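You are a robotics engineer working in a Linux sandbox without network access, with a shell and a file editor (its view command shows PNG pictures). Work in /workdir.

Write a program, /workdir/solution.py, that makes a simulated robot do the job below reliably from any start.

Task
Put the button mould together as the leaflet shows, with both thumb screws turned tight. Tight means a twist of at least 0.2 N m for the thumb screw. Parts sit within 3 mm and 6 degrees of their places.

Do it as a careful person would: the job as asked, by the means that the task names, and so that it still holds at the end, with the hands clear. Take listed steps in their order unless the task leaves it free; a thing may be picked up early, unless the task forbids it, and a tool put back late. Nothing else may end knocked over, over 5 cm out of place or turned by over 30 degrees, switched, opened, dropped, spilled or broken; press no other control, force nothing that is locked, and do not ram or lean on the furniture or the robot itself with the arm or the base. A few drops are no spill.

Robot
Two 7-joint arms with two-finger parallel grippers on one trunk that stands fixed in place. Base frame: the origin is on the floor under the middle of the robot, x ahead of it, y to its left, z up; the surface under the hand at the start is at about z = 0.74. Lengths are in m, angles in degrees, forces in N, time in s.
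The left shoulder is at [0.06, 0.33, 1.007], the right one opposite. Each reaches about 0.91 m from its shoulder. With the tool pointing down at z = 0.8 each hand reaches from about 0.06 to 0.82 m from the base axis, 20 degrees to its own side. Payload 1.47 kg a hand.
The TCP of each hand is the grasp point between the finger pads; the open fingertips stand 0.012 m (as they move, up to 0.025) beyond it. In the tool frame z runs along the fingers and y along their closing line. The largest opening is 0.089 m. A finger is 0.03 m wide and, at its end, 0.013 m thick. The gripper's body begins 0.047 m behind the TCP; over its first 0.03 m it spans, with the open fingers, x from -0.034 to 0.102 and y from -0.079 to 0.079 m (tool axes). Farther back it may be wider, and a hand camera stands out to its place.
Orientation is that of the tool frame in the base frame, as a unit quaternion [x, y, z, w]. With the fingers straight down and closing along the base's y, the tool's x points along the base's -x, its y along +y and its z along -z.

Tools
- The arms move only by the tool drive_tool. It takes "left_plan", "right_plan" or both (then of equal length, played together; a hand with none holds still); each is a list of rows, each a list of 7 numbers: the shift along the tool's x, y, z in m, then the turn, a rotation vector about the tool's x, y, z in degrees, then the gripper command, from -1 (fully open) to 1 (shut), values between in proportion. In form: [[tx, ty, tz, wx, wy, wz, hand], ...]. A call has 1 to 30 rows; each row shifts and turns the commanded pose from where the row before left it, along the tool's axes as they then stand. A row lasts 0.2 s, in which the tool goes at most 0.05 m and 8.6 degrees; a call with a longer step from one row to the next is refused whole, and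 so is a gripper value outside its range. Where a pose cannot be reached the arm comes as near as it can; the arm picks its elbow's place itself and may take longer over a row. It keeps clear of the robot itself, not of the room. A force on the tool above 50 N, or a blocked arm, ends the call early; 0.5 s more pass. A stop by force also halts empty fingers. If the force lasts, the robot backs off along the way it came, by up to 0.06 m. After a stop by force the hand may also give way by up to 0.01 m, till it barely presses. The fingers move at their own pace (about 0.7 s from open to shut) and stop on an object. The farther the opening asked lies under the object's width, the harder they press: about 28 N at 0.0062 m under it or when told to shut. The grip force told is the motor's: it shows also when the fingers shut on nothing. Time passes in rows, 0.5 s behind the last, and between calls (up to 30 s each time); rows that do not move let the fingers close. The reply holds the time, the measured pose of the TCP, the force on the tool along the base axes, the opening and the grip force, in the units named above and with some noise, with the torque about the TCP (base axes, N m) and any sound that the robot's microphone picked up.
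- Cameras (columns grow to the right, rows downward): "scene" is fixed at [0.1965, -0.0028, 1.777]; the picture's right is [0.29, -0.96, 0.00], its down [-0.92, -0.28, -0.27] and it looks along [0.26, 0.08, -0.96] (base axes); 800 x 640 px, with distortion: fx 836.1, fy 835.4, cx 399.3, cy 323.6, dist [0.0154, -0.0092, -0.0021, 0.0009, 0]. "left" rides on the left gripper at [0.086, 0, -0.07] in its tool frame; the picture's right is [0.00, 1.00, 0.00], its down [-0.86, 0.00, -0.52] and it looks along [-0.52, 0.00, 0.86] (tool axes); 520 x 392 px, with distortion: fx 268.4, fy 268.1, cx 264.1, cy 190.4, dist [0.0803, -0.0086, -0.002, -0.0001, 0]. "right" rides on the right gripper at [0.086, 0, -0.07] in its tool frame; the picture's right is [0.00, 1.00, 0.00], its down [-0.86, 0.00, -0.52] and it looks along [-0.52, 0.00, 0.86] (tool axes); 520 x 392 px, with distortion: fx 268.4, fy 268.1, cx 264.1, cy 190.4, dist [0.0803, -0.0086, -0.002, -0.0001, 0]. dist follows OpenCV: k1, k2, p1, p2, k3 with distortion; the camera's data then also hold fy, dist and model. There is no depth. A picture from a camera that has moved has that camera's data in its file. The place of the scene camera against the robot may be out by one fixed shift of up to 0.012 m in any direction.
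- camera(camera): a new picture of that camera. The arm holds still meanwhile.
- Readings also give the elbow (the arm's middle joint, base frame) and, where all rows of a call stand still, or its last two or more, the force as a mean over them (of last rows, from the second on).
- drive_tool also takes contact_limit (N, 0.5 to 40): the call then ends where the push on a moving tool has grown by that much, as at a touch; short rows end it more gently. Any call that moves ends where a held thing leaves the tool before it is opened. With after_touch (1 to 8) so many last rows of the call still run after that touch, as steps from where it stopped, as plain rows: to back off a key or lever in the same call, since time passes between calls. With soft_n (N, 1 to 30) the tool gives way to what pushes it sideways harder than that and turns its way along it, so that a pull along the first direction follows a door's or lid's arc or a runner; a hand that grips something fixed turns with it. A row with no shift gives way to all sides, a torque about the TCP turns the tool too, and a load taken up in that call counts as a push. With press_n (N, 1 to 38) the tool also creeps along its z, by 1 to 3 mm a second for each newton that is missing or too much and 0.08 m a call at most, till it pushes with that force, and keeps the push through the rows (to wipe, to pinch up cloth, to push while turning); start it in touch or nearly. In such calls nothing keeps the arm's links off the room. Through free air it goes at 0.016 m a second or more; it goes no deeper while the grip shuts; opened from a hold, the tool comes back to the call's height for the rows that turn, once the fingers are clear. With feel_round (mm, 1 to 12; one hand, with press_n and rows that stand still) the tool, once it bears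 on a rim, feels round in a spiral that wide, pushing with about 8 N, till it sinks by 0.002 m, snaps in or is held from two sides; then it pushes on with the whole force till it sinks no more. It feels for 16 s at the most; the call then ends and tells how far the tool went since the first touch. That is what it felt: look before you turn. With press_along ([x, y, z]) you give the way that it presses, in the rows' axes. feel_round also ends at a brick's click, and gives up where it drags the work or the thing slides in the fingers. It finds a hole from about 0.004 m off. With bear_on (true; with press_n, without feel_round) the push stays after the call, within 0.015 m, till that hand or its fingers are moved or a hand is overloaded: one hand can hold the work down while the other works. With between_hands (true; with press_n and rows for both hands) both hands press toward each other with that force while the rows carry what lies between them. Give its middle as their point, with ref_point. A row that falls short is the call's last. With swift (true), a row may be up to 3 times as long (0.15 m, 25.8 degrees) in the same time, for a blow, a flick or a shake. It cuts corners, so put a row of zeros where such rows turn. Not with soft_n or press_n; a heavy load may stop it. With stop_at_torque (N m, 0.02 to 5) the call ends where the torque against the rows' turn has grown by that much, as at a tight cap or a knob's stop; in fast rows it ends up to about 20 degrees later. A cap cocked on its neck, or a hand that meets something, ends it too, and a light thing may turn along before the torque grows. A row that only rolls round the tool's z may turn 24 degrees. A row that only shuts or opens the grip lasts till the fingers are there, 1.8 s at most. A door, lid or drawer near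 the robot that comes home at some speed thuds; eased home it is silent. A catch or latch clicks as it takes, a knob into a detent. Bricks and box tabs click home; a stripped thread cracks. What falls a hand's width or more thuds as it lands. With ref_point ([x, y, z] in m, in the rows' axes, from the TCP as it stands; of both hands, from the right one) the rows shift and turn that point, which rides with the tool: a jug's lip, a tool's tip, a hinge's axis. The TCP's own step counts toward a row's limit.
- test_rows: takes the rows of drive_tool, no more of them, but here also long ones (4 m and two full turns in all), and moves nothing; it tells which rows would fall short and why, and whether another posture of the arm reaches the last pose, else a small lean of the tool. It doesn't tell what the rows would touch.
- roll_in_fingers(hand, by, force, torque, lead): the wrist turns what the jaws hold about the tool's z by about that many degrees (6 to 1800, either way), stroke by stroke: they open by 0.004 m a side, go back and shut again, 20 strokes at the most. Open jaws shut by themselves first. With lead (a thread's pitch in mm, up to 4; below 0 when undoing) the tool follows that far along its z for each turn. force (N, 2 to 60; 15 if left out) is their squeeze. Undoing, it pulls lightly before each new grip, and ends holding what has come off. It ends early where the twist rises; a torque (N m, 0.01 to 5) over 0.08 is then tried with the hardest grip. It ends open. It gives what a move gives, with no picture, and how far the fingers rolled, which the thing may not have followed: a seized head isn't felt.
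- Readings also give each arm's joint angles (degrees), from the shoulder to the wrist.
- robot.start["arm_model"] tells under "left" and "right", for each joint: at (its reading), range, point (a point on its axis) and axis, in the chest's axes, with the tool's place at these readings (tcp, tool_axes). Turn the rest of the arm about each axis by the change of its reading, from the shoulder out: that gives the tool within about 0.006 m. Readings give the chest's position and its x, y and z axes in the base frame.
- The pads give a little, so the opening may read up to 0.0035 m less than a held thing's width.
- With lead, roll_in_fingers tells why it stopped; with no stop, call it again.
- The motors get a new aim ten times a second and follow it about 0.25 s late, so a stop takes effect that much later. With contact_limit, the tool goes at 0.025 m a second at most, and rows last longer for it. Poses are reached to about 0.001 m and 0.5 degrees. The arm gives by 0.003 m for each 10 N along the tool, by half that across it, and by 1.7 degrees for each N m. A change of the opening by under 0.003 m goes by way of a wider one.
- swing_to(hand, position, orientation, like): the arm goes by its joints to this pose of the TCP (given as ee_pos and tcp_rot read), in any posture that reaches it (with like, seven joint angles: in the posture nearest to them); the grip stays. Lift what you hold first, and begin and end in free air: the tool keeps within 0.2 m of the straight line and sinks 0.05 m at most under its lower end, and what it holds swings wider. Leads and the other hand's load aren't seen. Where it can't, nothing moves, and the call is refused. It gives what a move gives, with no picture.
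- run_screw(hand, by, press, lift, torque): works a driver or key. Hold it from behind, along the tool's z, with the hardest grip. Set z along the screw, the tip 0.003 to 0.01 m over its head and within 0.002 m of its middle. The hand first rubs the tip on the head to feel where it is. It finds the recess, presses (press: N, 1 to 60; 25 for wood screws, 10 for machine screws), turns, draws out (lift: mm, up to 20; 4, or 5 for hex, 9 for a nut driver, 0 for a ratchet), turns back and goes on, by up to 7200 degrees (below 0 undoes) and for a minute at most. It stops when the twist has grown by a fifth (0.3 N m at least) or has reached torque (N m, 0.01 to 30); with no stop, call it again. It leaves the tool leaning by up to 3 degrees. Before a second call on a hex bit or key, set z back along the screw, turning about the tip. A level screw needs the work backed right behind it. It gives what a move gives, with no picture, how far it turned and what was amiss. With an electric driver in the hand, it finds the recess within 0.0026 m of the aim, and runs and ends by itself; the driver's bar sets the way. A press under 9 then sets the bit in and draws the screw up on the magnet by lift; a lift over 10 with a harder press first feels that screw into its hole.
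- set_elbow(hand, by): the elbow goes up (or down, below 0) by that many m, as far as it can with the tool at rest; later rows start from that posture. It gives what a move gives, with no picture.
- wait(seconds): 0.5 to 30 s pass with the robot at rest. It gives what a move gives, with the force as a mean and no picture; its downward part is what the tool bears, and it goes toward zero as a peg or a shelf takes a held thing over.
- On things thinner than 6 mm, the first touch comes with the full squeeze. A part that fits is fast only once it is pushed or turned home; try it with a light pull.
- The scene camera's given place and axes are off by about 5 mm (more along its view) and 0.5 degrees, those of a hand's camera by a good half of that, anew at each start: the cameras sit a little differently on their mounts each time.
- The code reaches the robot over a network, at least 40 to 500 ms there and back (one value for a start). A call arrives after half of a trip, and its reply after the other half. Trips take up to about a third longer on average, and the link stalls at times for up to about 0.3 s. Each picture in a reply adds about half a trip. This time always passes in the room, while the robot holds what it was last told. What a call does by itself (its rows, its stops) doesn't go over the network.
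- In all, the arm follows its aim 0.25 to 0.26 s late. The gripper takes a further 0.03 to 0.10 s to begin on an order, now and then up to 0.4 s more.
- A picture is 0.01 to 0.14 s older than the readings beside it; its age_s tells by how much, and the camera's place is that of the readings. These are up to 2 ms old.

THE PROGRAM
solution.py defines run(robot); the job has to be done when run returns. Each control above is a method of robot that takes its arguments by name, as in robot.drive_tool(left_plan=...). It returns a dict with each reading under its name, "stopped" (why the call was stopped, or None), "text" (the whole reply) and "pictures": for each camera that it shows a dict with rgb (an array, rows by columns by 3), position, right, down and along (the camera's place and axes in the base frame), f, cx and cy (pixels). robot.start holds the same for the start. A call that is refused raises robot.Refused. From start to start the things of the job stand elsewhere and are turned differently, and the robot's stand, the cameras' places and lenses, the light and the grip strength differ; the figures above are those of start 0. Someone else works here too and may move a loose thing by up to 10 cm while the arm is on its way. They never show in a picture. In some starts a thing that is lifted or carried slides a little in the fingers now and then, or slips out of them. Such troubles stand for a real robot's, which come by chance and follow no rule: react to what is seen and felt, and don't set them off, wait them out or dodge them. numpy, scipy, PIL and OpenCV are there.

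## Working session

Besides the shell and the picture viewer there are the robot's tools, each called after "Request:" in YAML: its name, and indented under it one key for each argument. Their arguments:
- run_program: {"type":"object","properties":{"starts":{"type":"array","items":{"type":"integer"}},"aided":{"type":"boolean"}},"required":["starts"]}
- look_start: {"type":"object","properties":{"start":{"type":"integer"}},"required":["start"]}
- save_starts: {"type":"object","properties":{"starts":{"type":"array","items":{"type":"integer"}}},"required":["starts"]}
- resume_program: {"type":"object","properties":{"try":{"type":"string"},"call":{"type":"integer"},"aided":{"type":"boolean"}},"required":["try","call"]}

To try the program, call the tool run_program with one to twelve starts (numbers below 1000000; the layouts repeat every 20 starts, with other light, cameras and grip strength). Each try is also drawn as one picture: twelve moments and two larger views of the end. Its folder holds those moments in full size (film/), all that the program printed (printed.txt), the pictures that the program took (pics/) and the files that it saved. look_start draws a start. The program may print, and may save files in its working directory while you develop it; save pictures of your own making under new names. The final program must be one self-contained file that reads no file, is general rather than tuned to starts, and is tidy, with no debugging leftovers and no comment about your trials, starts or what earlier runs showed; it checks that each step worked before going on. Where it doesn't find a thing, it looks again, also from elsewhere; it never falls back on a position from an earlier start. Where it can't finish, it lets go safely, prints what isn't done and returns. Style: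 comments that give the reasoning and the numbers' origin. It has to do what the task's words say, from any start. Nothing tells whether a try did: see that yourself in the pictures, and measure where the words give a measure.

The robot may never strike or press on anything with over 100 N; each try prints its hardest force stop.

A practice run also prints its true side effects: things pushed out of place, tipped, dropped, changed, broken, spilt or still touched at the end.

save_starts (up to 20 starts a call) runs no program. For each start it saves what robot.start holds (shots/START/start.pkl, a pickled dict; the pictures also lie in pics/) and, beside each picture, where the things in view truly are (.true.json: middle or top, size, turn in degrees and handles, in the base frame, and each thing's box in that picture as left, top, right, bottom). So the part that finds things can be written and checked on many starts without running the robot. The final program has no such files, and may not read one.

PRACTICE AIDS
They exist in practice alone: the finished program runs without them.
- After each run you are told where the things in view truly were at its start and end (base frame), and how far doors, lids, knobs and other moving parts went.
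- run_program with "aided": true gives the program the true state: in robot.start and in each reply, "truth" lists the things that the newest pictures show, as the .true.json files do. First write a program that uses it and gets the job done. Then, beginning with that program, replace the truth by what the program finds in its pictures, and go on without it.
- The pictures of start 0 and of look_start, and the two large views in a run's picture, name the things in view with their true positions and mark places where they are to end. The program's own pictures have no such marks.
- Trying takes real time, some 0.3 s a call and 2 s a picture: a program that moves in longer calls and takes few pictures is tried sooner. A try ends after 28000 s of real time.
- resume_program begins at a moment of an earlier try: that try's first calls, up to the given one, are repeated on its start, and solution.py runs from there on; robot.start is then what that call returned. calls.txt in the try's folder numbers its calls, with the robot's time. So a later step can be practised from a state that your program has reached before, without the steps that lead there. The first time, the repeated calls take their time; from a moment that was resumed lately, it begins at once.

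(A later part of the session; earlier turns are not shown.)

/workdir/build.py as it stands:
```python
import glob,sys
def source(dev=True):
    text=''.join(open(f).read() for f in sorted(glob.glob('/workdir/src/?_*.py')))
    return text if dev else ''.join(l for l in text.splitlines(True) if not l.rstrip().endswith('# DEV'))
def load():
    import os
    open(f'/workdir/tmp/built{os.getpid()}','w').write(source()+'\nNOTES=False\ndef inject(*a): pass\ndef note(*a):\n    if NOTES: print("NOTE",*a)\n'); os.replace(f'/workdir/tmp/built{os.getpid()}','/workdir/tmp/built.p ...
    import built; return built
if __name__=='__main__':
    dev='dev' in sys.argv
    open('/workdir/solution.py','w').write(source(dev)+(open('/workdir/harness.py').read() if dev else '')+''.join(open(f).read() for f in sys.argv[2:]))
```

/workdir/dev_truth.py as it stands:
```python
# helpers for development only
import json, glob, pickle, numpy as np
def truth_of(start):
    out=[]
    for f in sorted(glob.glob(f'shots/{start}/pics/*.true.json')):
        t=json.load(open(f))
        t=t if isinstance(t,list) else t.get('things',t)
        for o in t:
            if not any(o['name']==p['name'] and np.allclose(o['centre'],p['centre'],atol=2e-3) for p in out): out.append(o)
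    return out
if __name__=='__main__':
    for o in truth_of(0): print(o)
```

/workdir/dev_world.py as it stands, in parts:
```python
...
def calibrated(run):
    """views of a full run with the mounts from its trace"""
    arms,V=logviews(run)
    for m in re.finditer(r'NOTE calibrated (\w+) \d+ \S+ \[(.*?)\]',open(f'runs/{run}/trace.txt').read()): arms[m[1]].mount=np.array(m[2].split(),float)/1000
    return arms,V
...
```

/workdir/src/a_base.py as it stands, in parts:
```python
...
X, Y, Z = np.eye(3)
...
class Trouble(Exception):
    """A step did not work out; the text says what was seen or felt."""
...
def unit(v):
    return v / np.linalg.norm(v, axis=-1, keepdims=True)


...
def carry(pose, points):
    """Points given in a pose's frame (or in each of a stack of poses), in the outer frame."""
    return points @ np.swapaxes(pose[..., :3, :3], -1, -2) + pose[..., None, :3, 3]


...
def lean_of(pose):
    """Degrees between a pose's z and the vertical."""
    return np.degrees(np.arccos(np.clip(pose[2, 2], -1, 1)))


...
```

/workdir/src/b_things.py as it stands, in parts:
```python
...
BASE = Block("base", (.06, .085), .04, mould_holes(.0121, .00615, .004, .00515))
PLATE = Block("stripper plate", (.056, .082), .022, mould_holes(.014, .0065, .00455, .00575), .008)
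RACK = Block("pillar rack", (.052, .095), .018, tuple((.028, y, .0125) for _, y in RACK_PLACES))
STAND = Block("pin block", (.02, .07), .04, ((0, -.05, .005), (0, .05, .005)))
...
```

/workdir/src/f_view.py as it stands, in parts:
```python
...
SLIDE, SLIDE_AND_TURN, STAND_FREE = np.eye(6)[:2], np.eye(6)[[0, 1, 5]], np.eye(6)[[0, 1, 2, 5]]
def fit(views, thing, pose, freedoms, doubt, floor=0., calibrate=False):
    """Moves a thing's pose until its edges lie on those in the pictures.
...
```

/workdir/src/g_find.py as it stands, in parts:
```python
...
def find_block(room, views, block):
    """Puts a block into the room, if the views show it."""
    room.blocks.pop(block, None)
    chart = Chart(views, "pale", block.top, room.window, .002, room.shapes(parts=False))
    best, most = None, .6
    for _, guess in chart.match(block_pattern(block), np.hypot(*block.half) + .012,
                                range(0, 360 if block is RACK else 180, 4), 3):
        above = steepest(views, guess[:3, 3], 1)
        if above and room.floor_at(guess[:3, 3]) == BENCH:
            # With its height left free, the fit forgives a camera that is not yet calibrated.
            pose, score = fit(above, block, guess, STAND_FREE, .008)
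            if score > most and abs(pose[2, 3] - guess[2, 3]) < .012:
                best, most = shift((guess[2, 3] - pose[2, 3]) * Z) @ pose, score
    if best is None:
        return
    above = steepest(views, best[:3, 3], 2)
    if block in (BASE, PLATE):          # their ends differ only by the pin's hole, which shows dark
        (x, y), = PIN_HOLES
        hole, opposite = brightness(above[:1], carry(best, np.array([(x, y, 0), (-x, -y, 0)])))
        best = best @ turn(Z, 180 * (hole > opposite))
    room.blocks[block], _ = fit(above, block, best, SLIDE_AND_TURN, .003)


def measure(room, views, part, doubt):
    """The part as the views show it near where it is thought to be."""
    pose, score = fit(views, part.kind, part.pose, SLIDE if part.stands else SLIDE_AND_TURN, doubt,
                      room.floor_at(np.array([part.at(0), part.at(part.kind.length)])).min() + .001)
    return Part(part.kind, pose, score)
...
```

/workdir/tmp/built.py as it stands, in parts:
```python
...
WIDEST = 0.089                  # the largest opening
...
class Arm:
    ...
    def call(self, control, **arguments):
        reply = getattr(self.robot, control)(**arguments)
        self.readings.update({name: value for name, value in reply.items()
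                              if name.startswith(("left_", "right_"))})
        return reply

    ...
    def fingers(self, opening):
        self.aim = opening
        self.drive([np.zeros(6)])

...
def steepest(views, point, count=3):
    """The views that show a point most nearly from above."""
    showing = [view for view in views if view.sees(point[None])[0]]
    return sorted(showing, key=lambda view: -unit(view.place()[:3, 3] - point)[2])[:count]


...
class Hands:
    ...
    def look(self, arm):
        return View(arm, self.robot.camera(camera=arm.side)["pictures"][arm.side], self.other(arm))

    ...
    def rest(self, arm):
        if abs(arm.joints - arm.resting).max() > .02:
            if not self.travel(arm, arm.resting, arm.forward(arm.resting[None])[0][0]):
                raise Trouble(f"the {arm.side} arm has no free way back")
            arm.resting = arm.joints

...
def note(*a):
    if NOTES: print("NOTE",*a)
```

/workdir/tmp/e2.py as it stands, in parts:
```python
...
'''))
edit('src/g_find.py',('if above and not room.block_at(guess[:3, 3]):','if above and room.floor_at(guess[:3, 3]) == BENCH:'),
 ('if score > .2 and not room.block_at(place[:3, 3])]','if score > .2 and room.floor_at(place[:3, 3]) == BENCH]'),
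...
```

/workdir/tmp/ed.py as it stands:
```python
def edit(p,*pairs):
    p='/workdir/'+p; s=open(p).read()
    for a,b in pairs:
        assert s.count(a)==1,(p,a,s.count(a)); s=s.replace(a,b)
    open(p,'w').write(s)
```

```bash
cd /workdir && cat > tmp/t48.py <<'EOF'
import sys; sys.path.insert(0,'/workdir')
from dev_world import *
BN={b.name:b for b in (BASE,PLATE,RACK,STAND)}
for s in sys.argv[1:]:
    run=f'017_start{s}'; arms,V=calibrated(run)
    for d in pickle.load(open(f'runs/{run}/plates.pkl','rb')):
        far=[v for v in V if d['first']<=v.n<=d['mid']]; near=[v for v in V if d['mid']<v.n<=d['last']]
        p=d['blocks']['stripper plate']; c=np.array(d['truth']['centre']); out=f"{s} tilt {d['truth']['tilt']}:"
        def err(q): return np.round((carry(q,.0145*Z[None])[0]-c)*1000,1).tolist()
        out+=f" flat {err(p)}"
        for name,vs in (('far',steepest(far,p[:3,3],3)),('near',near)):
            q,sc=fit(vs,PLATE,p,np.eye(6),.006); out+=f" {name} {err(q)} {lean_of(q):.1f} {sc:.2f}"
        q,sc=fit(near[:1],PLATE,q,SLIDE_AND_TURN,.004); out+=f' check {sc:.2f}'
        print(out,flush=True)
EOF
python3 tmp/t48.py 6 9 & python3 tmp/t48.py 14 19; wait
```

```text
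14 tilt 0: flat [-0.3, 0.0, -0.5] far [-0.1, -0.1, -0.2] 0.4 1.00 near [0.4, -0.0, -0.6] 0.1 0.99 check 0.98
6 tilt 0: flat [-0.3, 0.7, -0.5] far [0.1, 0.8, 0.9] 0.2 1.00 near [0.1, 0.4, -0.5] 0.1 1.00 check 1.00
6 tilt 0: flat [-0.2, -0.4, -0.5] far [-0.0, -0.0, 0.6] 0.3 0.99 near [-0.3, -0.3, -0.1] 0.1 1.00 check 1.00
14 tilt 0: flat [-0.5, 0.2, -0.5] far [-0.4, 0.1, 0.3] 0.3 1.00 near [0.4, 0.7, -0.5] 0.1 0.99 check 0.98
6 tilt 8: flat [-0.3, -1.6, 2.5] far [0.8, 0.5, 0.7] 7.9 1.00 near [0.5, -0.1, -0.1] 7.9 0.99 check 0.99
14 tilt 9: flat [-0.5, -2.7, 1.5] far [-0.7, -0.7, 0.0] 8.3 0.98 near [-0.2, -0.4, -0.3] 8.8 0.99 check 0.99
9 tilt 0: flat [-0.3, 0.6, -0.5] far [0.2, 0.7, 1.8] 0.1 0.98 near [-0.2, -0.1, -1.0] 0.3 0.93 check 1.00
9 tilt 0: flat [0.2, 0.3, -0.5] far [0.3, 0.3, 0.0] 0.2 0.99 near [0.3, 0.2, -0.9] 0.1 1.00 check 0.99
19 tilt 5: flat [0.7, 1.8, 0.5] far [0.4, -0.2, 0.9] 5.0 0.99 near [0.2, -0.4, 0.2] 5.2 0.99 check 1.00
9 tilt 5: flat [0.9, 1.9, 0.5] far [0.7, 0.3, 0.4] 5.0 0.99 near [0.1, 0.1, -1.1] 5.0 0.97 check 1.00
```

```bash
cd /workdir && python3 - <<'EOF'
import sys; sys.path.insert(0,'tmp')
from ed import edit
edit('src/g_find.py',
('abs(pose[2, 3] - guess[2, 3]) < .012:','abs(pose[2, 3] - guess[2, 3]) < (.02 if block is PLATE else .012):'),
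('''    room.blocks[block], _ = fit(above, block, best, SLIDE_AND_TURN, .003)
''','''    room.blocks[block], _ = fit(above, block, best, SLIDE_AND_TURN, .003)
    if block is PLATE and len(room.rest):
        # It may have come off its rest. Views from afar tell its slope to 0.5 degrees, its height to 2 mm.
        pose, score = fit(steepest(views, best[:3, 3]), block, room.blocks[block], np.eye(6), .008)
        if score > .8 and (lean_of(pose) > 2 or abs(pose[2, 3] - best[2, 3]) > .005):
            room.blocks[block] = pose
'''))
EOF
cat > tmp/inject2.py <<'EOF'

# ---- drop tests, moving
import random
COUNT = {}
def inject(job, thing, take, leave, depth):
    global RNG, DROPS
    if not COUNT:
        RNG = random.Random(str(job.robot.start['left_ee_pos']) + str(job.robot.start['right_force']))
        DROPS = PICK(RNG)
        print('drops', DROPS)
    name = thing.name.split()[-1]; COUNT[name] = COUNT.get(name, 0) + 1
    if (name, COUNT[name]) not in DROPS: return
    arm=take.arm; up=take.high[2,3]-arm.pose[2,3]; R=arm.pose[:3,:3]
    way=(leave.high-take.high)[:3,3]*(1,1,0); dist=np.linalg.norm(way); way=unit(way)
    steps=[up/4*Z]*4+[min(k,dist/5)*way for k in (.01,.025,.04,.04,.04)]
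    k=DROPS[name, COUNT[name]]; g=1-2*(arm.opening+.012)/WIDEST
    rows=[[*map(float,s@R),0,0,0,1. if i<k-1 else g] for i,s in enumerate(steps[:max(k+2,4)])]
    arm.call('drive_tool',**{arm.side+'_plan':rows}); arm.fingers(0)
    note('INJECTED', name, k)
    job.look(arm)
    raise Trouble(f'test drop of the {name}')
def PICK(r):
    d = {('pillar', r.randint(1, 4)): r.choice([4,5,5,6,6,7])}
    d[r.choice([('pin', 1), ('pin', 1), ('plate', 1), ('screw', 2), ('spring', r.randint(1, 4))])] = r.choice([5,6,7])
    return d
EOF
python3 build.py dev tmp/inject2.py
```

```text
(no output)
```

Request:
run_program:
  starts: [22,23,24,25,26,29,30,34,35,40,41,47]
  aided: true

```text
start 22: the program ran to its end; ended at 1109 s after 511 calls; force stops 0; side effects: none; picture: runs/018_start22/film.png
truly, at the start (base frame, m): guide pillar middle [0.395, 0.368, 0.778], turned 96.0 degrees; copper core middle [0.559, 0.356, 0.773], turned -17.0 degrees; die spring middle [0.504, 0.471, 0.751], turned 83.0 degrees; guide pillar middle [0.4, 0.321, 0.778], turned 96.0 degrees; copper core middle [0.617, 0.056, 0.773], turned -153.0 degrees; die spring middle [0.622, 0.343, 0.751], turned 64.0 degrees; guide pillar middle [0.405, 0.274, 0.778], turned 96.0 degrees; copper core middle [0.312, 0.258, 0.773], turned -18.0 degrees; die spring middle [0.35, 0.484, 0.751], turned 173.0 degrees; guide pillar middle [0.41, 0.228, 0.778], turned 96.0 degrees; copper core middle [0.353, 0.427, 0.773], turned 130.0 degrees; die spring middle [0.616, -0.013, 0.751], turned -85.0 degrees; brass locating pin middle [0.515, 0.068, 0.771], turned 93.0 degrees; stripper plate middle [0.408, -0.229, 0.777], turned -97.0 degrees; thumb screw middle [0.567, 0.252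, 0.75], turned -115.0 degrees; thumb screw middle [0.277, 0.081, 0.75], turned -150.0 degrees
truly, at the end (base frame, m): guide pillar middle [0.35, -0.026, 0.798], turned 14.0 degrees; copper core middle [0.366, 0.071, 0.793], turned -62.0 degrees; guide pillar middle [0.35, 0.106, 0.798], turned 58.0 degrees; copper core middle [0.414, 0.071, 0.793], turned -168.0 degrees; guide pillar middle [0.43, -0.026, 0.798], turned 45.0 degrees; copper core middle [0.414, 0.009, 0.793], turned -48.0 degrees; guide pillar middle [0.43, 0.106, 0.798], turned -16.0 degrees; copper core middle [0.366, 0.009, 0.793], turned 55.0 degrees; brass locating pin middle [0.346, 0.04, 0.791], turned 74.0 degrees; stripper plate middle [0.391, 0.04, 0.824], turned -90.0 degrees; thumb screw middle [0.39, 0.106, 0.812], turned 91.0 degrees; thumb screw middle [0.39, -0.026, 0.812], turned -17.0 degrees; empty jug shell middle [0.524, -0.552, 0.84], turned -70.0 degrees; tip cushion middle [0.35, -0.535, 0.747], turned 90.0 degrees; parts block middle [0.43, 0.301, 0.749], turned -84.0 degrees; plate rest middle [0.409, -0.228, 0.747], turned -97.0 degrees
drops {('pillar', 1): 6, ('plate', 1): 7}
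While fitting pillar 1: test drop of the pillar.
While fitting the stripper plate: test drop of the plate.
The mould is assembled and both screws are tight.
calls 511 sim 1108.8 real 2012 cpu 158

start 23: the program ran to its end; ended at 1357 s after 615 calls; force stops 0; side effects: none; picture: runs/018_start23/film.png
truly, at the start (base frame, m): guide pillar middle [0.346, 0.294, 0.778], turned 99.0 degrees; copper core middle [0.523, 0.363, 0.773], turned 64.0 degrees; die spring middle [0.479, 0.301, 0.751], turned -170.0 degrees; guide pillar middle [0.353, 0.247, 0.778], turned 99.0 degrees; copper core middle [0.59, 0.048, 0.773], turned -56.0 degrees; die spring middle [0.625, 0.339, 0.751], turned 50.0 degrees; guide pillar middle [0.36, 0.201, 0.778], turned 99.0 degrees; copper core middle [0.292, -0.107, 0.773], turned -179.0 degrees; die spring middle [0.538, 0.096, 0.751], turned 112.0 degrees; guide pillar middle [0.367, 0.154, 0.778], turned 99.0 degrees; copper core middle [0.598, -0.041, 0.773], turned 155.0 degrees; die spring middle [0.269, 0.319, 0.751], turned -177.0 degrees; brass locating pin middle [0.535, -0.103, 0.771], turned 86.0 degrees; stripper plate middle [0.357, -0.316, 0.777], turned -89.0 degrees; thumb screw middle [0.581, 0.143, 0.75], turned -180.0 degrees; thumb screw middle [0.514, 0.179, 0.75], turned -33.0 degrees
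truly, at the end (base frame, m): guide pillar middle [0.35, -0.076, 0.798], turned 33.0 degrees; copper core middle [0.366, -0.041, 0.793], turned 19.0 degrees; guide pillar middle [0.35, 0.056, 0.798], turned 59.0 degrees; copper core middle [0.366, 0.021, 0.793], turned -56.0 degrees; die spring middle [0.35, -0.076, 0.791], turned -2.0 degrees; guide pillar middle [0.43, -0.076, 0.798], turned 76.0 degrees; copper core middle [0.414, 0.022, 0.793], turned -179.0 degrees; guide pillar middle [0.43, 0.056, 0.798], turned 56.0 degrees; copper core middle [0.414, -0.041, 0.793], turned 170.0 degrees; brass locating pin middle [0.346, -0.01, 0.791], turned 65.0 degrees; stripper plate middle [0.39, -0.01, 0.824], turned -90.0 degrees; thumb screw middle [0.39, -0.076, 0.812], turned -133.0 degrees; thumb screw middle [0.39, 0.056, 0.812], turned 72.0 degrees; parts block middle [0.384, 0.229, 0.749], turned -81.0 degrees; plate rest middle [0.357, -0.316, 0.747], turned -89.0 degrees; empty jug shell middle [0.524, -0.602, 0.84], turned -70.0 degrees
drops {('pillar', 4): 6, ('pin', 1): 5}
While fitting locating pin 1: test drop of the pin.
While fitting locating pin 1: a swing of the right arm was stopped: stopped (right hand): the held thing left the tool; the commanded pose is now the measured one.
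While fitting locating pin 1: the locating pin is not seen where it was.
While fitting pillar 4: test drop of the pillar.
The mould is assembled and both screws are tight.
calls 615 sim 1357.0 real 2559 cpu 303

start 24: the program ran to its end; ended at 1188 s after 517 calls; force stops 0; side effects: none; picture: runs/018_start24/film.png
truly, at the start (base frame, m): guide pillar middle [0.533, 0.292, 0.778], turned 84.0 degrees; copper core middle [0.686, 0.225, 0.773], turned 46.0 degrees; die spring middle [0.695, 0.084, 0.751], turned -24.0 degrees; guide pillar middle [0.528, 0.245, 0.778], turned 84.0 degrees; copper core middle [0.676, 0.166, 0.773], turned -171.0 degrees; die spring middle [0.559, 0.356, 0.751], turned -33.0 degrees; guide pillar middle [0.524, 0.198, 0.778], turned 84.0 degrees; copper core middle [0.664, 0.287, 0.773], turned -37.0 degrees; die spring middle [0.607, 0.374, 0.751], turned -163.0 degrees; guide pillar middle [0.519, 0.152, 0.778], turned 84.0 degrees; copper core middle [0.763, 0.0, 0.773], turned -103.0 degrees; die spring middle [0.455, 0.386, 0.751], turned 61.0 degrees; brass locating pin middle [0.678, -0.13, 0.771], turned 93.0 degrees; stripper plate middle [0.557, -0.315, 0.777], turned -66.0 degrees; thumb screw middle [0.442, 0.189, 0.75], turned -32.0 degrees; thumb screw middle [0.494, -0.157, 0.75], turned -63.0 degrees
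truly, at the end (base frame, m): guide pillar middle [0.5, -0.076, 0.798], turned 56.0 degrees; copper core middle [0.516, 0.021, 0.793], turned 16.0 degrees; guide pillar middle [0.5, 0.056, 0.798], turned 60.0 degrees; copper core middle [0.564, 0.021, 0.793], turned 174.0 degrees; guide pillar middle [0.58, -0.076, 0.798], turned 57.0 degrees; copper core middle [0.516, -0.041, 0.793], turned -67.0 degrees; guide pillar middle [0.58, 0.056, 0.798], turned 14.0 degrees; copper core middle [0.564, -0.041, 0.793], turned -103.0 degrees; brass locating pin middle [0.496, -0.01, 0.791], turned 73.0 degrees; stripper plate middle [0.54, -0.009, 0.824], turned -90.0 degrees; thumb screw middle [0.54, 0.056, 0.812], turned 128.0 degrees; thumb screw middle [0.54, -0.076, 0.812], turned -41.0 degrees; plate rest middle [0.557, -0.316, 0.747], turned -66.0 degrees; parts block middle [0.553, 0.22, 0.749], turned -95.0 degrees
drops {('pillar', 4): 5, ('pin', 1): 6}
While fitting locating pin 1: test drop of the pin.
While fitting pillar 4: test drop of the pillar.
The mould is assembled and both screws are tight.
calls 517 sim 1187.8 real 2125 cpu 172

start 25: the program ran to its end; ended at 1362 s after 522 calls; force stops 0; side effects: none; picture: runs/018_start25/film.png
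truly, at the start (base frame, m): guide pillar middle [0.322, 0.38, 0.778], turned 90.0 degrees; copper core middle [0.306, 0.173, 0.773], turned -124.0 degrees; die spring middle [0.462, 0.217, 0.751], turned 164.0 degrees; guide pillar middle [0.322, 0.333, 0.778], turned 90.0 degrees; copper core middle [0.46, 0.313, 0.773], turned 99.0 degrees; die spring middle [0.368, 0.17, 0.751], turned -140.0 degrees; guide pillar middle [0.322, 0.286, 0.778], turned 90.0 degrees; copper core middle [0.262, 0.264, 0.773], turned 122.0 degrees; die spring middle [0.472, 0.158, 0.751], turned 109.0 degrees; guide pillar middle [0.322, 0.239, 0.778], turned 90.0 degrees; copper core middle [0.522, 0.345, 0.773], turned -162.0 degrees; die spring middle [0.246, 0.16, 0.751], turned 54.0 degrees; brass locating pin middle [0.473, 0.021, 0.771], turned 85.0 degrees; stripper plate middle [0.471, -0.169, 0.777], turned -101.0 degrees; thumb screw middle [0.521, 0.181, 0.75], turned 161.0 degrees; thumb screw middle [0.539, 0.021, 0.75], turned 10.0 degrees
truly, at the end (base frame, m): guide pillar middle [0.3, -0.026, 0.798], turned 77.0 degrees; copper core middle [0.364, 0.071, 0.793], turned -139.0 degrees; die spring middle [0.301, -0.026, 0.791], turned 121.0 degrees; guide pillar middle [0.3, 0.106, 0.798], turned 59.0 degrees; copper core middle [0.316, 0.071, 0.793], turned 55.0 degrees; guide pillar middle [0.38, -0.026, 0.798], turned 44.0 degrees; copper core middle [0.364, 0.009, 0.793], turned 107.0 degrees; guide pillar middle [0.38, 0.106, 0.798], turned 35.0 degrees; copper core middle [0.316, 0.009, 0.793], turned 150.0 degrees; brass locating pin middle [0.296, 0.04, 0.791], turned 68.0 degrees; stripper plate middle [0.339, 0.04, 0.824], turned -90.0 degrees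; thumb screw middle [0.34, 0.106, 0.812], turned -42.0 degrees; thumb screw middle [0.34, -0.026, 0.812], turned 25.0 degrees; empty jug shell middle [0.474, -0.552, 0.84], turned -70.0 degrees; tip cushion middle [0.3, -0.535, 0.747], turned 90.0 degrees; centring ring middle [0.305, -0.65, 0.746], turned -60.0 degrees
drops {('pillar', 4): 5, ('pin', 1): 7}
While fitting locating pin 1: test drop of the pin.
While fitting locating pin 1: no locating pin is within reach.
While fitting pillar 4: test drop of the pillar.
The mould is assembled and both screws are tight.
calls 522 sim 1361.8 real 2515 cpu 238

start 26: the program ran to its end; ended at 1268 s after 585 calls; force stops 0; side effects: none; picture: runs/018_start26/film.png
truly, at the start (base frame, m): guide pillar middle [0.322, 0.33, 0.778], turned 90.0 degrees; copper core middle [0.237, 0.179, 0.773], turned 116.0 degrees; die spring middle [0.433, 0.17, 0.751], turned 15.0 degrees; guide pillar middle [0.322, 0.283, 0.778], turned 90.0 degrees; copper core middle [0.487, 0.108, 0.773], turned -77.0 degrees; die spring middle [0.519, 0.155, 0.751], turned 85.0 degrees; guide pillar middle [0.322, 0.236, 0.778], turned 90.0 degrees; copper core middle [0.565, 0.226, 0.773], turned -36.0 degrees; die spring middle [0.25, 0.108, 0.751], turned -33.0 degrees; guide pillar middle [0.322, 0.189, 0.778], turned 90.0 degrees; copper core middle [0.225, 0.264, 0.773], turned -106.0 degrees; die spring middle [0.304, 0.126, 0.751], turned 160.0 degrees; brass locating pin middle [0.518, -0.055, 0.771], turned 70.0 degrees; stripper plate middle [0.318, -0.304, 0.777], turned -115.0 degrees; thumb screw middle [0.555, 0.304, 0.75], turned -171.0 degrees; thumb screw middle [0.243, -0.124, 0.75],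 turned -164.0 degrees
truly, at the end (base frame, m): guide pillar middle [0.3, -0.076, 0.798], turned 64.0 degrees; copper core middle [0.364, -0.041, 0.793], turned 101.0 degrees; guide pillar middle [0.3, 0.056, 0.798], turned 45.0 degrees; copper core middle [0.364, 0.021, 0.793], turned -92.0 degrees; guide pillar middle [0.38, -0.076, 0.798], turned 60.0 degrees; copper core middle [0.316, -0.041, 0.793], turned -81.0 degrees; guide pillar middle [0.38, 0.056, 0.798], turned 14.0 degrees; copper core middle [0.316, 0.021, 0.793], turned -61.0 degrees; die spring middle [0.3, -0.076, 0.791], turned 171.0 degrees; brass locating pin middle [0.296, -0.01, 0.791], turned 89.0 degrees; stripper plate middle [0.34, -0.01, 0.824], turned -90.0 degrees; thumb screw middle [0.34, -0.076, 0.812], turned 40.0 degrees; thumb screw middle [0.34, 0.056, 0.812], turned 29.0 degrees; empty jug shell middle [0.474, -0.602, 0.84], turned -70.0 degrees; parts block middle [0.35, 0.26, 0.749], turned -90.0 degrees; plate rest middle [0.318, -0.304, 0.747], turned -115.0 degrees
drops {('pillar', 4): 6, ('spring', 1): 7}
While fitting pillar 4: test drop of the pillar.
While fitting pillar 4: no pillar is within reach.
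While fitting spring 1: test drop of the spring.
The mould is assembled and both screws are tight.
calls 585 sim 1267.8 real 2411 cpu 268

start 29: the program ran to its end; ended at 1239 s after 507 calls; force stops 0; side effects: none; picture: runs/018_start29/film.png
truly, at the start (base frame, m): guide pillar middle [0.311, 0.385, 0.778], turned 91.0 degrees; die spring middle [0.424, 0.219, 0.751], turned -69.0 degrees; guide pillar middle [0.312, 0.338, 0.778], turned 91.0 degrees; copper core middle [0.506, 0.259, 0.773], turned 133.0 degrees; die spring middle [0.553, 0.203, 0.751], turned 47.0 degrees; guide pillar middle [0.313, 0.291, 0.778], turned 91.0 degrees; copper core middle [0.642, 0.329, 0.773], turned -48.0 degrees; die spring middle [0.226, 0.335, 0.751], turned -175.0 degrees; guide pillar middle [0.314, 0.244, 0.778], turned 91.0 degrees; copper core middle [0.295, 0.191, 0.773], turned 148.0 degrees; die spring middle [0.612, 0.386, 0.751], turned -164.0 degrees; brass locating pin middle [0.468, 0.0, 0.771], turned 85.0 degrees; stripper plate middle [0.372, -0.199, 0.777], turned -118.0 degrees; thumb screw middle [0.553, 0.089, 0.75], turned 28.0 degrees; thumb screw middle [0.544, -0.03, 0.75], turned 131.0 degrees; parts block middle [0.468, 0.0, 0.76], turned -95.0 degrees
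truly, at the end (base frame, m): guide pillar middle [0.3, -0.026, 0.798], turned -30.0 degrees; copper core middle [0.316, 0.071, 0.793], turned 75.0 degrees; guide pillar middle [0.3, 0.106, 0.798], turned 56.0 degrees; copper core middle [0.364, 0.009, 0.793], turned 88.0 degrees; guide pillar middle [0.38, -0.026, 0.798], turned -86.0 degrees; copper core middle [0.316, 0.009, 0.793], turned -107.0 degrees; guide pillar middle [0.38, 0.106, 0.798], turned 31.0 degrees; copper core middle [0.364, 0.071, 0.793], turned 133.0 degrees; brass locating pin middle [0.296, 0.04, 0.791], turned 60.0 degrees; stripper plate middle [0.34, 0.04, 0.824], turned -90.0 degrees; thumb screw middle [0.34, 0.106, 0.812], turned 56.0 degrees; thumb screw middle [0.34, -0.026, 0.812], turned -35.0 degrees; empty jug shell middle [0.473, -0.552, 0.84], turned -70.0 degrees; parts block middle [0.34, 0.316, 0.749], turned -89.0 degrees; tip cushion middle [0.3, -0.535, 0.747], turned 90.0 degrees; plate rest middle [0.372, -0.199, 0.747], turned -118.0 degrees
drops {('pillar', 2): 4, ('screw', 2): 6}
While fitting pillar 2: test drop of the pillar.
While fitting thumb screw 1: test drop of the screw.
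The mould is assembled and both screws are tight.
calls 507 sim 1238.9 real 2218 cpu 168

start 30: the program ran to its end; ended at 1335 s after 609 calls; force stops 0; side effects: none; picture: runs/018_start30/film.png
truly, at the start (base frame, m): guide pillar middle [0.552, 0.314, 0.778], turned 112.0 degrees; copper core middle [0.799, 0.271, 0.773], turned 43.0 degrees; die spring middle [0.742, 0.419, 0.751], turned 18.0 degrees; guide pillar middle [0.569, 0.27, 0.778], turned 112.0 degrees; copper core middle [0.443, 0.392, 0.773], turned 62.0 degrees; die spring middle [0.774, 0.219, 0.751], turned 37.0 degrees; guide pillar middle [0.586, 0.226, 0.778], turned 112.0 degrees; copper core middle [0.626, 0.423, 0.773], turned 115.0 degrees; die spring middle [0.681, 0.413, 0.751], turned -6.0 degrees; guide pillar middle [0.604, 0.183, 0.778], turned 112.0 degrees; copper core middle [0.487, 0.207, 0.773], turned 152.0 degrees; die spring middle [0.445, 0.286, 0.751], turned -138.0 degrees; brass locating pin middle [0.667, 0.041, 0.771], turned 91.0 degrees; stripper plate middle [0.662, -0.291, 0.777], turned -60.0 degrees; thumb screw middle [0.737, 0.112, 0.75], turned -167.0 degrees; thumb screw middle [0.433, 0.101, 0.75], turned -16.0 degrees
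truly, at the end (base frame, m): guide pillar middle [0.5, -0.075, 0.798], turned 57.0 degrees; copper core middle [0.564, -0.041, 0.793], turned 0.0 degrees; guide pillar middle [0.5, 0.056, 0.798], turned 90.0 degrees; copper core middle [0.516, 0.021, 0.793], turned -13.0 degrees; guide pillar middle [0.58, -0.076, 0.798], turned 105.0 degrees; copper core middle [0.516, -0.041, 0.793], turned 62.0 degrees; guide pillar middle [0.58, 0.056, 0.798], turned 45.0 degrees; copper core middle [0.564, 0.022, 0.793], turned 137.0 degrees; brass locating pin middle [0.496, -0.01, 0.791], turned 144.0 degrees; stripper plate middle [0.541, -0.01, 0.824], turned -90.0 degrees; thumb screw middle [0.54, -0.076, 0.812], turned -139.0 degrees; thumb screw middle [0.54, 0.056, 0.812], turned 117.0 degrees; parts block middle [0.603, 0.259, 0.749], turned -68.0 degrees
drops {('pillar', 2): 5, ('pin', 1): 7}
While fitting locating pin 1: test drop of the pin.
While fitting locating pin 1: no locating pin is within reach.
While fitting pillar 2: test drop of the pillar.
While fitting spring 2: a swing of the left arm was stopped: stopped (left hand): the held thing left the tool; the commanded pose is now the measured one.
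While fitting spring 2: the spring is not seen where it was.
The mould is assembled and both screws are tight.
calls 609 sim 1334.6 real 2548 cpu 288

start 34: the program ran to its end; ended at 1517 s after 596 calls; force stops 0; side effects: none; picture: runs/018_start34/film.png
truly, at the start (base frame, m): guide pillar middle [0.372, 0.33, 0.778], turned 90.0 degrees; copper core middle [0.495, 0.334, 0.773], turned 27.0 degrees; die spring middle [0.483, 0.21, 0.751], turned -94.0 degrees; guide pillar middle [0.372, 0.283, 0.778], turned 90.0 degrees; copper core middle [0.509, 0.155, 0.773], turned 93.0 degrees; die spring middle [0.667, 0.382, 0.751], turned 112.0 degrees; guide pillar middle [0.372, 0.236, 0.778], turned 90.0 degrees; copper core middle [0.413, 0.428, 0.773], turned 110.0 degrees; die spring middle [0.547, 0.254, 0.751], turned 143.0 degrees; guide pillar middle [0.372, 0.189, 0.778], turned 90.0 degrees; copper core middle [0.515, 0.42, 0.773], turned -34.0 degrees; die spring middle [0.309, 0.231, 0.751], turned -84.0 degrees; brass locating pin middle [0.522, -0.034, 0.771], turned 85.0 degrees; stripper plate middle [0.459, -0.291, 0.777], turned -55.0 degrees; thumb screw middle [0.387, -0.145, 0.75], turned 91.0 degrees; thumb screw middle [0.378, 0.123, 0.75], turned -93.0 degrees
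truly, at the end (base frame, m): guide pillar middle [0.35, -0.076, 0.798], turned -20.0 degrees; copper core middle [0.414, -0.041, 0.793], turned -17.0 degrees; guide pillar middle [0.35, 0.056, 0.798], turned 45.0 degrees; copper core middle [0.414, 0.021, 0.793], turned 78.0 degrees; die spring middle [0.349, -0.076, 0.791], turned 21.0 degrees; guide pillar middle [0.43, -0.076, 0.798], turned 60.0 degrees; copper core middle [0.366, 0.021, 0.793], turned 36.0 degrees; guide pillar middle [0.43, 0.056, 0.798], turned 60.0 degrees; copper core middle [0.366, -0.041, 0.793], turned -94.0 degrees; die spring middle [0.43, -0.075, 0.791], turned -114.0 degrees; brass locating pin middle [0.346, -0.01, 0.791], turned 66.0 degrees; stripper plate middle [0.39, -0.011, 0.824], turned -90.0 degrees; thumb screw middle [0.39, 0.056, 0.812], turned 10.0 degrees; thumb screw middle [0.39, -0.076, 0.812], turned -176.0 degrees; parts block middle [0.4, 0.26, 0.749], turned -90.0 degrees; empty jug shell middle [0.523, -0.602, 0.84], turned -70.0 degrees
drops {('pillar', 4): 6, ('pin', 1): 7}
While fitting locating pin 1: test drop of the pin.
While fitting locating pin 1: no locating pin is within reach.
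While fitting pillar 4: test drop of the pillar.
The mould is assembled and both screws are tight.
calls 596 sim 1516.4 real 2737 cpu 277

start 35: the program ran to its end; ended at 1069 s after 504 calls; force stops 0; side effects: none; picture: runs/018_start35/film.png
truly, at the start (base frame, m): guide pillar middle [0.508, 0.359, 0.778], turned 104.0 degrees; copper core middle [0.648, 0.131, 0.773], turned -1.0 degrees; die spring middle [0.803, 0.341, 0.751], turned 45.0 degrees; guide pillar middle [0.519, 0.313, 0.778], turned 104.0 degrees; copper core middle [0.676, 0.379, 0.773], turned -42.0 degrees; die spring middle [0.441, 0.276, 0.751], turned -141.0 degrees; guide pillar middle [0.53, 0.268, 0.778], turned 104.0 degrees; copper core middle [0.734, 0.144, 0.773], turned -59.0 degrees; die spring middle [0.498, 0.145, 0.751], turned -111.0 degrees; guide pillar middle [0.541, 0.222, 0.778], turned 104.0 degrees; copper core middle [0.751, 0.074, 0.773], turned 125.0 degrees; die spring middle [0.707, -0.104, 0.751], turned 40.0 degrees; brass locating pin middle [0.678, 0.005, 0.771], turned 96.0 degrees; stripper plate middle [0.528, -0.285, 0.777], turned -109.0 degrees; thumb screw middle [0.681, -0.218, 0.75], turned -175.0 degrees; thumb screw middle [0.556, -0.15, 0.75], turned -105.0 degrees
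truly, at the end (base frame, m): guide pillar middle [0.5, -0.076, 0.798], turned 40.0 degrees; copper core middle [0.564, 0.021, 0.793], turned -14.0 degrees; guide pillar middle [0.5, 0.056, 0.798], turned 78.0 degrees; copper core middle [0.516, -0.041, 0.793], turned -177.0 degrees; guide pillar middle [0.58, -0.076, 0.798], turned 135.0 degrees; copper core middle [0.516, 0.021, 0.793], turned -75.0 degrees; die spring middle [0.58, 0.056, 0.791], turned -109.0 degrees; guide pillar middle [0.58, 0.056, 0.798], turned 102.0 degrees; copper core middle [0.564, -0.041, 0.793], turned 111.0 degrees; brass locating pin middle [0.496, -0.01, 0.791], turned -27.0 degrees; stripper plate middle [0.541, -0.01, 0.824], turned -90.0 degrees; thumb screw middle [0.54, 0.056, 0.812], turned -2.0 degrees; thumb screw middle [0.54, -0.076, 0.812], turned -62.0 degrees; tip cushion middle [0.5, -0.585, 0.747], turned 90.0 degrees; plate rest middle [0.528, -0.285, 0.747], turned -109.0 degrees; parts block middle [0.55, 0.297, 0.749], turned -76.0 degrees
drops {('pillar', 4): 7, ('plate', 1): 6}
While fitting pillar 4: test drop of the pillar.
While fitting the stripper plate: test drop of the plate.
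The mould is assembled and both screws are tight.
calls 504 sim 1068.5 real 2061 cpu 161

start 40: the program ran to its end; ended at 771 s after 443 calls; force stops 0; side effects: none; picture: runs/018_start40/film.png
truly, at the start (base frame, m): guide pillar middle [0.437, 0.333, 0.778], turned 88.0 degrees; copper core middle [0.345, 0.411, 0.773], turned 32.0 degrees; die spring middle [0.567, 0.367, 0.751], turned -17.0 degrees; guide pillar middle [0.436, 0.286, 0.778], turned 88.0 degrees; copper core middle [0.476, 0.418, 0.773], turned 136.0 degrees; die spring middle [0.341, 0.059, 0.751], turned -76.0 degrees; guide pillar middle [0.434, 0.239, 0.778], turned 88.0 degrees; copper core middle [0.565, 0.304, 0.773], turned 81.0 degrees; die spring middle [0.573, 0.195, 0.751], turned -153.0 degrees; guide pillar middle [0.433, 0.192, 0.778], turned 88.0 degrees; copper core middle [0.54, 0.133, 0.773], turned 44.0 degrees; die spring middle [0.328, 0.281, 0.751], turned 146.0 degrees; brass locating pin middle [0.569, 0.005, 0.771], turned 85.0 degrees; stripper plate middle [0.432, -0.311, 0.777], turned -118.0 degrees; thumb screw middle [0.353, 0.189, 0.75], turned -53.0 degrees; thumb screw middle [0.605, -0.181, 0.75], turned 10.0 degrees
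truly, at the end (base frame, m): guide pillar middle [0.4, -0.075, 0.798], turned -12.0 degrees; copper core middle [0.416, 0.021, 0.793], turned -43.0 degrees; die spring middle [0.4, 0.056, 0.791], turned -62.0 degrees; guide pillar middle [0.4, 0.056, 0.798], turned 60.0 degrees; copper core middle [0.416, -0.041, 0.793], turned 77.0 degrees; die spring middle [0.48, 0.057, 0.791], turned -61.0 degrees; guide pillar middle [0.48, -0.076, 0.798], turned 76.0 degrees; copper core middle [0.464, -0.04, 0.793], turned 36.0 degrees; die spring middle [0.527, 0.22, 0.751], turned -161.0 degrees; guide pillar middle [0.48, 0.056, 0.798], turned 60.0 degrees; copper core middle [0.464, 0.021, 0.793], turned 42.0 degrees; die spring middle [0.48, -0.077, 0.791], turned 128.0 degrees; brass locating pin middle [0.396, -0.01, 0.791], turned 105.0 degrees; stripper plate middle [0.432, -0.311, 0.777], turned -118.0 degrees; thumb screw middle [0.352, 0.191, 0.75], turned -53.0 degrees; thumb screw middle [0.605, -0.181, 0.75], turned 10.0 degrees
drops {('pillar', 4): 5, ('plate', 1): 7}
While fitting core 1: a swing of the left arm was stopped: stopped (left hand): the held thing left the tool; the commanded pose is now the measured one.
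While fitting pillar 4: test drop of the pillar.
While fitting spring 2: a swing of the left arm was stopped: stopped (left hand): the held thing left the tool; the commanded pose is now the measured one.
While fitting spring 4: no spring is within reach.
While fitting spring 4: no spring is within reach.
While fitting spring 4: no spring is within reach.
While fitting spring 4: no spring is within reach.
While fitting spring 4: no spring is within reach.
Not done: fitting spring 4, fitting the stripper plate, fitting thumb screw 1, fitting thumb screw 2, tightening screw 1, tightening screw 2, trying screw 1 again, the final check.
calls 443 sim 771.3 real 1644 cpu 271

start 41: the program ran to its end; ended at 746 s after 361 calls; force stops 0; side effects: none; picture: runs/018_start41/film.png
truly, at the start (base frame, m): guide pillar middle [0.541, 0.341, 0.778], turned 87.0 degrees; copper core middle [0.464, 0.185, 0.773], turned 124.0 degrees; die spring middle [0.466, 0.357, 0.751], turned 153.0 degrees; guide pillar middle [0.538, 0.294, 0.778], turned 87.0 degrees; copper core middle [0.446, 0.087, 0.773], turned 91.0 degrees; die spring middle [0.656, 0.203, 0.751], turned 144.0 degrees; guide pillar middle [0.535, 0.247, 0.778], turned 87.0 degrees; copper core middle [0.664, 0.123, 0.773], turned -140.0 degrees; die spring middle [0.445, 0.252, 0.751], turned -113.0 degrees; guide pillar middle [0.533, 0.2, 0.778], turned 87.0 degrees; copper core middle [0.6, -0.154, 0.773], turned 32.0 degrees; die spring middle [0.807, 0.398, 0.751], turned 117.0 degrees; brass locating pin middle [0.679, -0.076, 0.771], turned 92.0 degrees; stripper plate middle [0.515, -0.295, 0.777], turned -62.0 degrees; thumb screw middle [0.673, -0.221, 0.75], turned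 4.0 degrees; thumb screw middle [0.428, 0.008, 0.75], turned -26.0 degrees
truly, at the end (base frame, m): guide pillar middle [0.5, 0.056, 0.798], turned 45.0 degrees; copper core middle [0.516, 0.021, 0.793], turned 109.0 degrees; die spring middle [0.466, 0.357, 0.751], turned 153.0 degrees; guide pillar middle [0.58, -0.076, 0.798], turned 75.0 degrees; copper core middle [0.564, 0.021, 0.793], turned 91.0 degrees; die spring middle [0.656, 0.203, 0.751], turned 144.0 degrees; guide pillar middle [0.545, 0.104, 0.746], turned -75.0 degrees; copper core middle [0.516, -0.041, 0.793], turned -155.0 degrees; die spring middle [0.445, 0.252, 0.751], turned -113.0 degrees; guide pillar middle [0.58, 0.056, 0.798], turned 15.0 degrees; copper core middle [0.564, -0.041, 0.793], turned 47.0 degrees; die spring middle [0.807, 0.398, 0.751], turned 117.0 degrees; brass locating pin middle [0.496, -0.01, 0.791], turned 77.0 degrees; stripper plate middle [0.515, -0.295, 0.777], turned -62.0 degrees; thumb screw middle [0.673, -0.221, 0.75], turned 4.0 degrees; thumb screw middle [0.427, 0.008, 0.75], turned -26.0 degrees
drops {('pillar', 2): 7, ('pin', 1): 7}
While fitting locating pin 1: test drop of the pin.
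While fitting pillar 2: test drop of the pillar.
While fitting pillar 4: no pillar is within reach.
While fitting pillar 4: no pillar is within reach.
While fitting pillar 4: no pillar is within reach.
While fitting pillar 4: no pillar is within reach.
While fitting pillar 4: no pillar is within reach.
Not done: fitting pillar 4, fitting spring 1, fitting spring 2, fitting spring 3, fitting spring 4, fitting the stripper plate, fitting thumb screw 1, fitting thumb screw 2, tightening screw 1, tightening screw 2, trying screw 1 again, the final check.
calls 361 sim 745.8 real 1692 cpu 335

start 47: the program ran to its end; ended at 1337 s after 567 calls; force stops 0; side effects: none; picture: runs/018_start47/film.png
truly, at the start (base frame, m): guide pillar middle [0.353, 0.337, 0.778], turned 90.0 degrees; copper core middle [0.29, 0.236, 0.773], turned 61.0 degrees; die spring middle [0.517, 0.321, 0.751], turned 47.0 degrees; guide pillar middle [0.353, 0.29, 0.778], turned 90.0 degrees; copper core middle [0.566, 0.304, 0.773], turned 117.0 degrees; die spring middle [0.36, 0.14, 0.751], turned 82.0 degrees; guide pillar middle [0.353, 0.243, 0.778], turned 90.0 degrees; copper core middle [0.474, 0.149, 0.773], turned -175.0 degrees; die spring middle [0.525, 0.152, 0.751], turned -175.0 degrees; guide pillar middle [0.352, 0.196, 0.778], turned 90.0 degrees; copper core middle [0.61, 0.106, 0.773], turned -137.0 degrees; die spring middle [0.557, 0.206, 0.751], turned -43.0 degrees; brass locating pin middle [0.52, 0.009, 0.771], turned 96.0 degrees; stripper plate middle [0.507, -0.241, 0.777], turned -71.0 degrees; thumb screw middle [0.488, 0.241, 0.75], turned 23.0 degrees; thumb screw middle [0.581, -0.057, 0.75], turned -7.0 degrees
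truly, at the end (base frame, m): guide pillar middle [0.35, 0.056, 0.798], turned 57.0 degrees; copper core middle [0.366, 0.022, 0.793], turned 76.0 degrees; die spring middle [0.517, 0.321, 0.751], turned 47.0 degrees; guide pillar middle [0.43, -0.076, 0.798], turned 90.0 degrees; copper core middle [0.366, -0.041, 0.793], turned 73.0 degrees; die spring middle [0.36, 0.14, 0.751], turned 82.0 degrees; guide pillar middle [0.344, -0.343, 0.746], turned -135.0 degrees; copper core middle [0.414, 0.021, 0.793], turned 169.0 degrees; die spring middle [0.525, 0.152, 0.751], turned -175.0 degrees; guide pillar middle [0.43, 0.056, 0.798], turned 135.0 degrees; copper core middle [0.414, -0.04, 0.793], turned -167.0 degrees; die spring middle [0.557, 0.206, 0.751], turned -43.0 degrees; brass locating pin middle [0.346, -0.01, 0.791], turned 77.0 degrees; stripper plate middle [0.508, -0.241, 0.777], turned -71.0 degrees; thumb screw middle [0.488, 0.241, 0.75], turned 23.0 degrees; thumb screw middle [0.581, -0.057, 0.75], turned -7.0 degrees
drops {('pillar', 2): 6, ('spring', 1): 6}
While fitting pillar 2: test drop of the pillar.
While fitting pillar 2: the pillar is not seen where it was.
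While fitting pillar 2: the pillar is not seen where it was.
While fitting pillar 4: a swing of the right arm was stopped: stopped (right hand): the held thing left the tool; the commanded pose is now the measured one.
While fitting pillar 4: the pillar is not seen where it was.
While fitting pillar 4: the pillar is not seen where it was.
While fitting pillar 4: the left arm has no free way.
While fitting pillar 4: no pillar is within reach.
Not done: fitting pillar 4, fitting spring 1, fitting spring 2, fitting spring 3, fitting spring 4, fitting the stripper plate, fitting thumb screw 1, fitting thumb screw 2, tightening screw 1, tightening screw 2, trying screw 1 again, the final check.
calls 567 sim 1336.9 real 2451 cpu 508
```

```bash
cd /workdir; grep -n NOTE runs/018_start40/trace.txt | awk '/TROUBLE a swing/{c++} c>=2' | cut -c1-330 | head -60
```

```text
427:NOTE TROUBLE a swing of the left arm was stopped: stopped (left hand): the held thing left the tool; the commanded pose is now the measured one
443:NOTE spring (True, False) [([329.0, 281.0], 0.99), ([568.0, 367.0], 0.95), ([527.0, 221.0], 0.84), ([528.0, 219.0], 0.56), ([527.0, 221.0], 0.59), ([527.0, 219.0], 0.59), ([526.0, 219.0], 0.55), ([569.0, 366.0], 0.68), ([569.0, 368.0], 0.54), ([567.0, 368.0], 0.68), ([566.0, 367.0], 0.51), ([328.0, 280.0], 0.78), ([327.0, 28
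444:NOTE thumb screw (False,) [([353.0, 190.0], 0.84), ([352.0, 187.0], 0.35), ([604.0, -181.0], 0.85), ([602.0, -179.0], 0.36), ([373.0, -290.0], 0.23), ([373.0, -287.0], 0.17), ([330.0, 165.0], 0.35), ([329.0, 165.0], 0.42), ([362.0, -308.0], 0.21), ([360.0, -311.0], 0.21), ([602.0, -216.0], 0.28), ([603.0, -215.0], 0.3), ([60
452:NOTE spring (True, False) [([527.0, 220.0], 0.93), ([526.0, 221.0], 0.47), ([526.0, 222.0], 0.52), ([526.0, 220.0], 0.62), ([527.0, 220.0], 0.46)]
453:NOTE stock {'base': [440.0, -10.0], 'stripper plate': [431.0, -312.0], 'pillar rack': [463.0, 262.0], 'pin block': [569.0, 4.0]} [0, 0, 0, 0, 0]
454:NOTE plan spring left [(0, 0.3, 43), (0, 1.5, 29)]
458:NOTE check spring [328.74 280.59 740.  ] [-0.25  0.08  0.  ] 0.98
461:NOTE check spring [328.49 280.67 740.  ] [-0.73  0.28  0.  ] 1.0
464:NOTE hold spring [[-1.0, 0.0, 0.00122, 0.00012], [0.0, 1.0, 0.0, 0.0], [-0.00122, 0.0, -1.0, 0.0311], [0.0, 0.0, 0.0, 1.0]]
473:NOTE left over [ 0.37 -0.91 -0.2 ]
478:NOTE seat spring 1 [0.   0.   2.25] 0.0 0.79
479:NOTE plan spring left [(0, 0.8, 43), (0, 0.9, 29)]
483:NOTE check spring [567.93 366.83 740.  ] [ 0.  -0.4  0. ] 0.97
486:NOTE check spring [567.93 366.43 740.  ] [-0.53 -0.04  0.  ] 0.86
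489:NOTE hold spring [[-1.0, 0.0, -0.00193, 0.00021], [0.0, 1.0, 0.0, 0.0], [0.00193, 0.0, -1.0, 0.0299], [0.0, 0.0, 0.0, 1.0]]
498:NOTE left over [ 0.61 -0.07 -0.1 ]
503:NOTE seat spring 1 [0.  0.  0.8] 0.0 0.64
504:NOTE TROUBLE no spring is within reach
520:NOTE spring (True, False) [([527.0, 220.0], 0.87), ([528.0, 219.0], 0.55), ([527.0, 220.0], 0.58), ([526.0, 220.0], 0.53), ([527.0, 219.0], 0.5)]
521:NOTE thumb screw (False,) [([353.0, 191.0], 0.91), ([353.0, 193.0], 0.35), ([605.0, -181.0], 0.93), ([602.0, -179.0], 0.39), ([374.0, -288.0], 0.22), ([373.0, -287.0], 0.19), ([330.0, 166.0], 0.39), ([330.0, 166.0], 0.42), ([362.0, -309.0], 0.24), ([358.0, -311.0], 0.2), ([597.0, -154.0], 0.3), ([597.0, -152.0], 0.3), ([602.
522:NOTE stock {'base': [440.0, -10.0], 'stripper plate': [432.0, -311.0], 'pillar rack': [463.0, 261.0], 'pin block': [569.0, 5.0]} [0, 0, 0, 0, 0]
523:NOTE TROUBLE no spring is within reach
539:NOTE spring (True, False) [([527.0, 220.0], 0.85), ([528.0, 219.0], 0.56), ([528.0, 221.0], 0.65), ([527.0, 219.0], 0.66), ([528.0, 220.0], 0.51)]
540:NOTE thumb screw (False,) [([353.0, 191.0], 0.91), ([354.0, 191.0], 0.32), ([605.0, -180.0], 0.89), ([601.0, -175.0], 0.39), ([377.0, -288.0], 0.27), ([374.0, -287.0], 0.17), ([330.0, 165.0], 0.36), ([330.0, 166.0], 0.44), ([602.0, -217.0], 0.26), ([602.0, -214.0], 0.29), ([598.0, -151.0], 0.28), ([598.0, -152.0], 0.3), ([35
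541:NOTE stock {'base': [440.0, -10.0], 'stripper plate': [432.0, -311.0], 'pillar rack': [463.0, 262.0], 'pin block': [569.0, 5.0]} [0, 0, 0, 0, 0]
542:NOTE TROUBLE no spring is within reach
558:NOTE spring (True, False) [([528.0, 220.0], 0.85), ([528.0, 219.0], 0.57), ([528.0, 221.0], 0.69), ([527.0, 219.0], 0.66), ([528.0, 220.0], 0.54)]
559:NOTE thumb screw (False,) [([353.0, 190.0], 0.9), ([352.0, 193.0], 0.35), ([604.0, -181.0], 0.91), ([601.0, -180.0], 0.35), ([373.0, -287.0], 0.21), ([373.0, -287.0], 0.18), ([330.0, 165.0], 0.38), ([328.0, 166.0], 0.47), ([361.0, -310.0], 0.24), ([361.0, -309.0], 0.21), ([602.0, -216.0], 0.29), ([603.0, -214.0], 0.31), ([60
560:NOTE stock {'base': [440.0, -10.0], 'stripper plate': [431.0, -311.0], 'pillar rack': [463.0, 261.0], 'pin block': [569.0, 5.0]} [0, 0, 0, 0, 0]
561:NOTE TROUBLE no spring is within reach
577:NOTE spring (True, False) [([527.0, 220.0], 0.86), ([528.0, 219.0], 0.61), ([528.0, 221.0], 0.65), ([527.0, 220.0], 0.64), ([527.0, 219.0], 0.57)]
578:NOTE thumb screw (False,) [([353.0, 191.0], 0.92), ([354.0, 192.0], 0.34), ([605.0, -180.0], 0.93), ([601.0, -175.0], 0.4), ([379.0, -286.0], 0.27), ([375.0, -286.0], 0.21), ([331.0, 166.0], 0.33), ([332.0, 166.0], 0.47), ([363.0, -310.0], 0.24), ([363.0, -308.0], 0.2), ([602.0, -218.0], 0.3), ([603.0, -212.0], 0.28), ([597.
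579:NOTE stock {'base': [440.0, -10.0], 'stripper plate': [433.0, -311.0], 'pillar rack': [463.0, 262.0], 'pin block': [569.0, 5.0]} [0, 0, 0, 0, 0]
580:NOTE TROUBLE no spring is within reach
```

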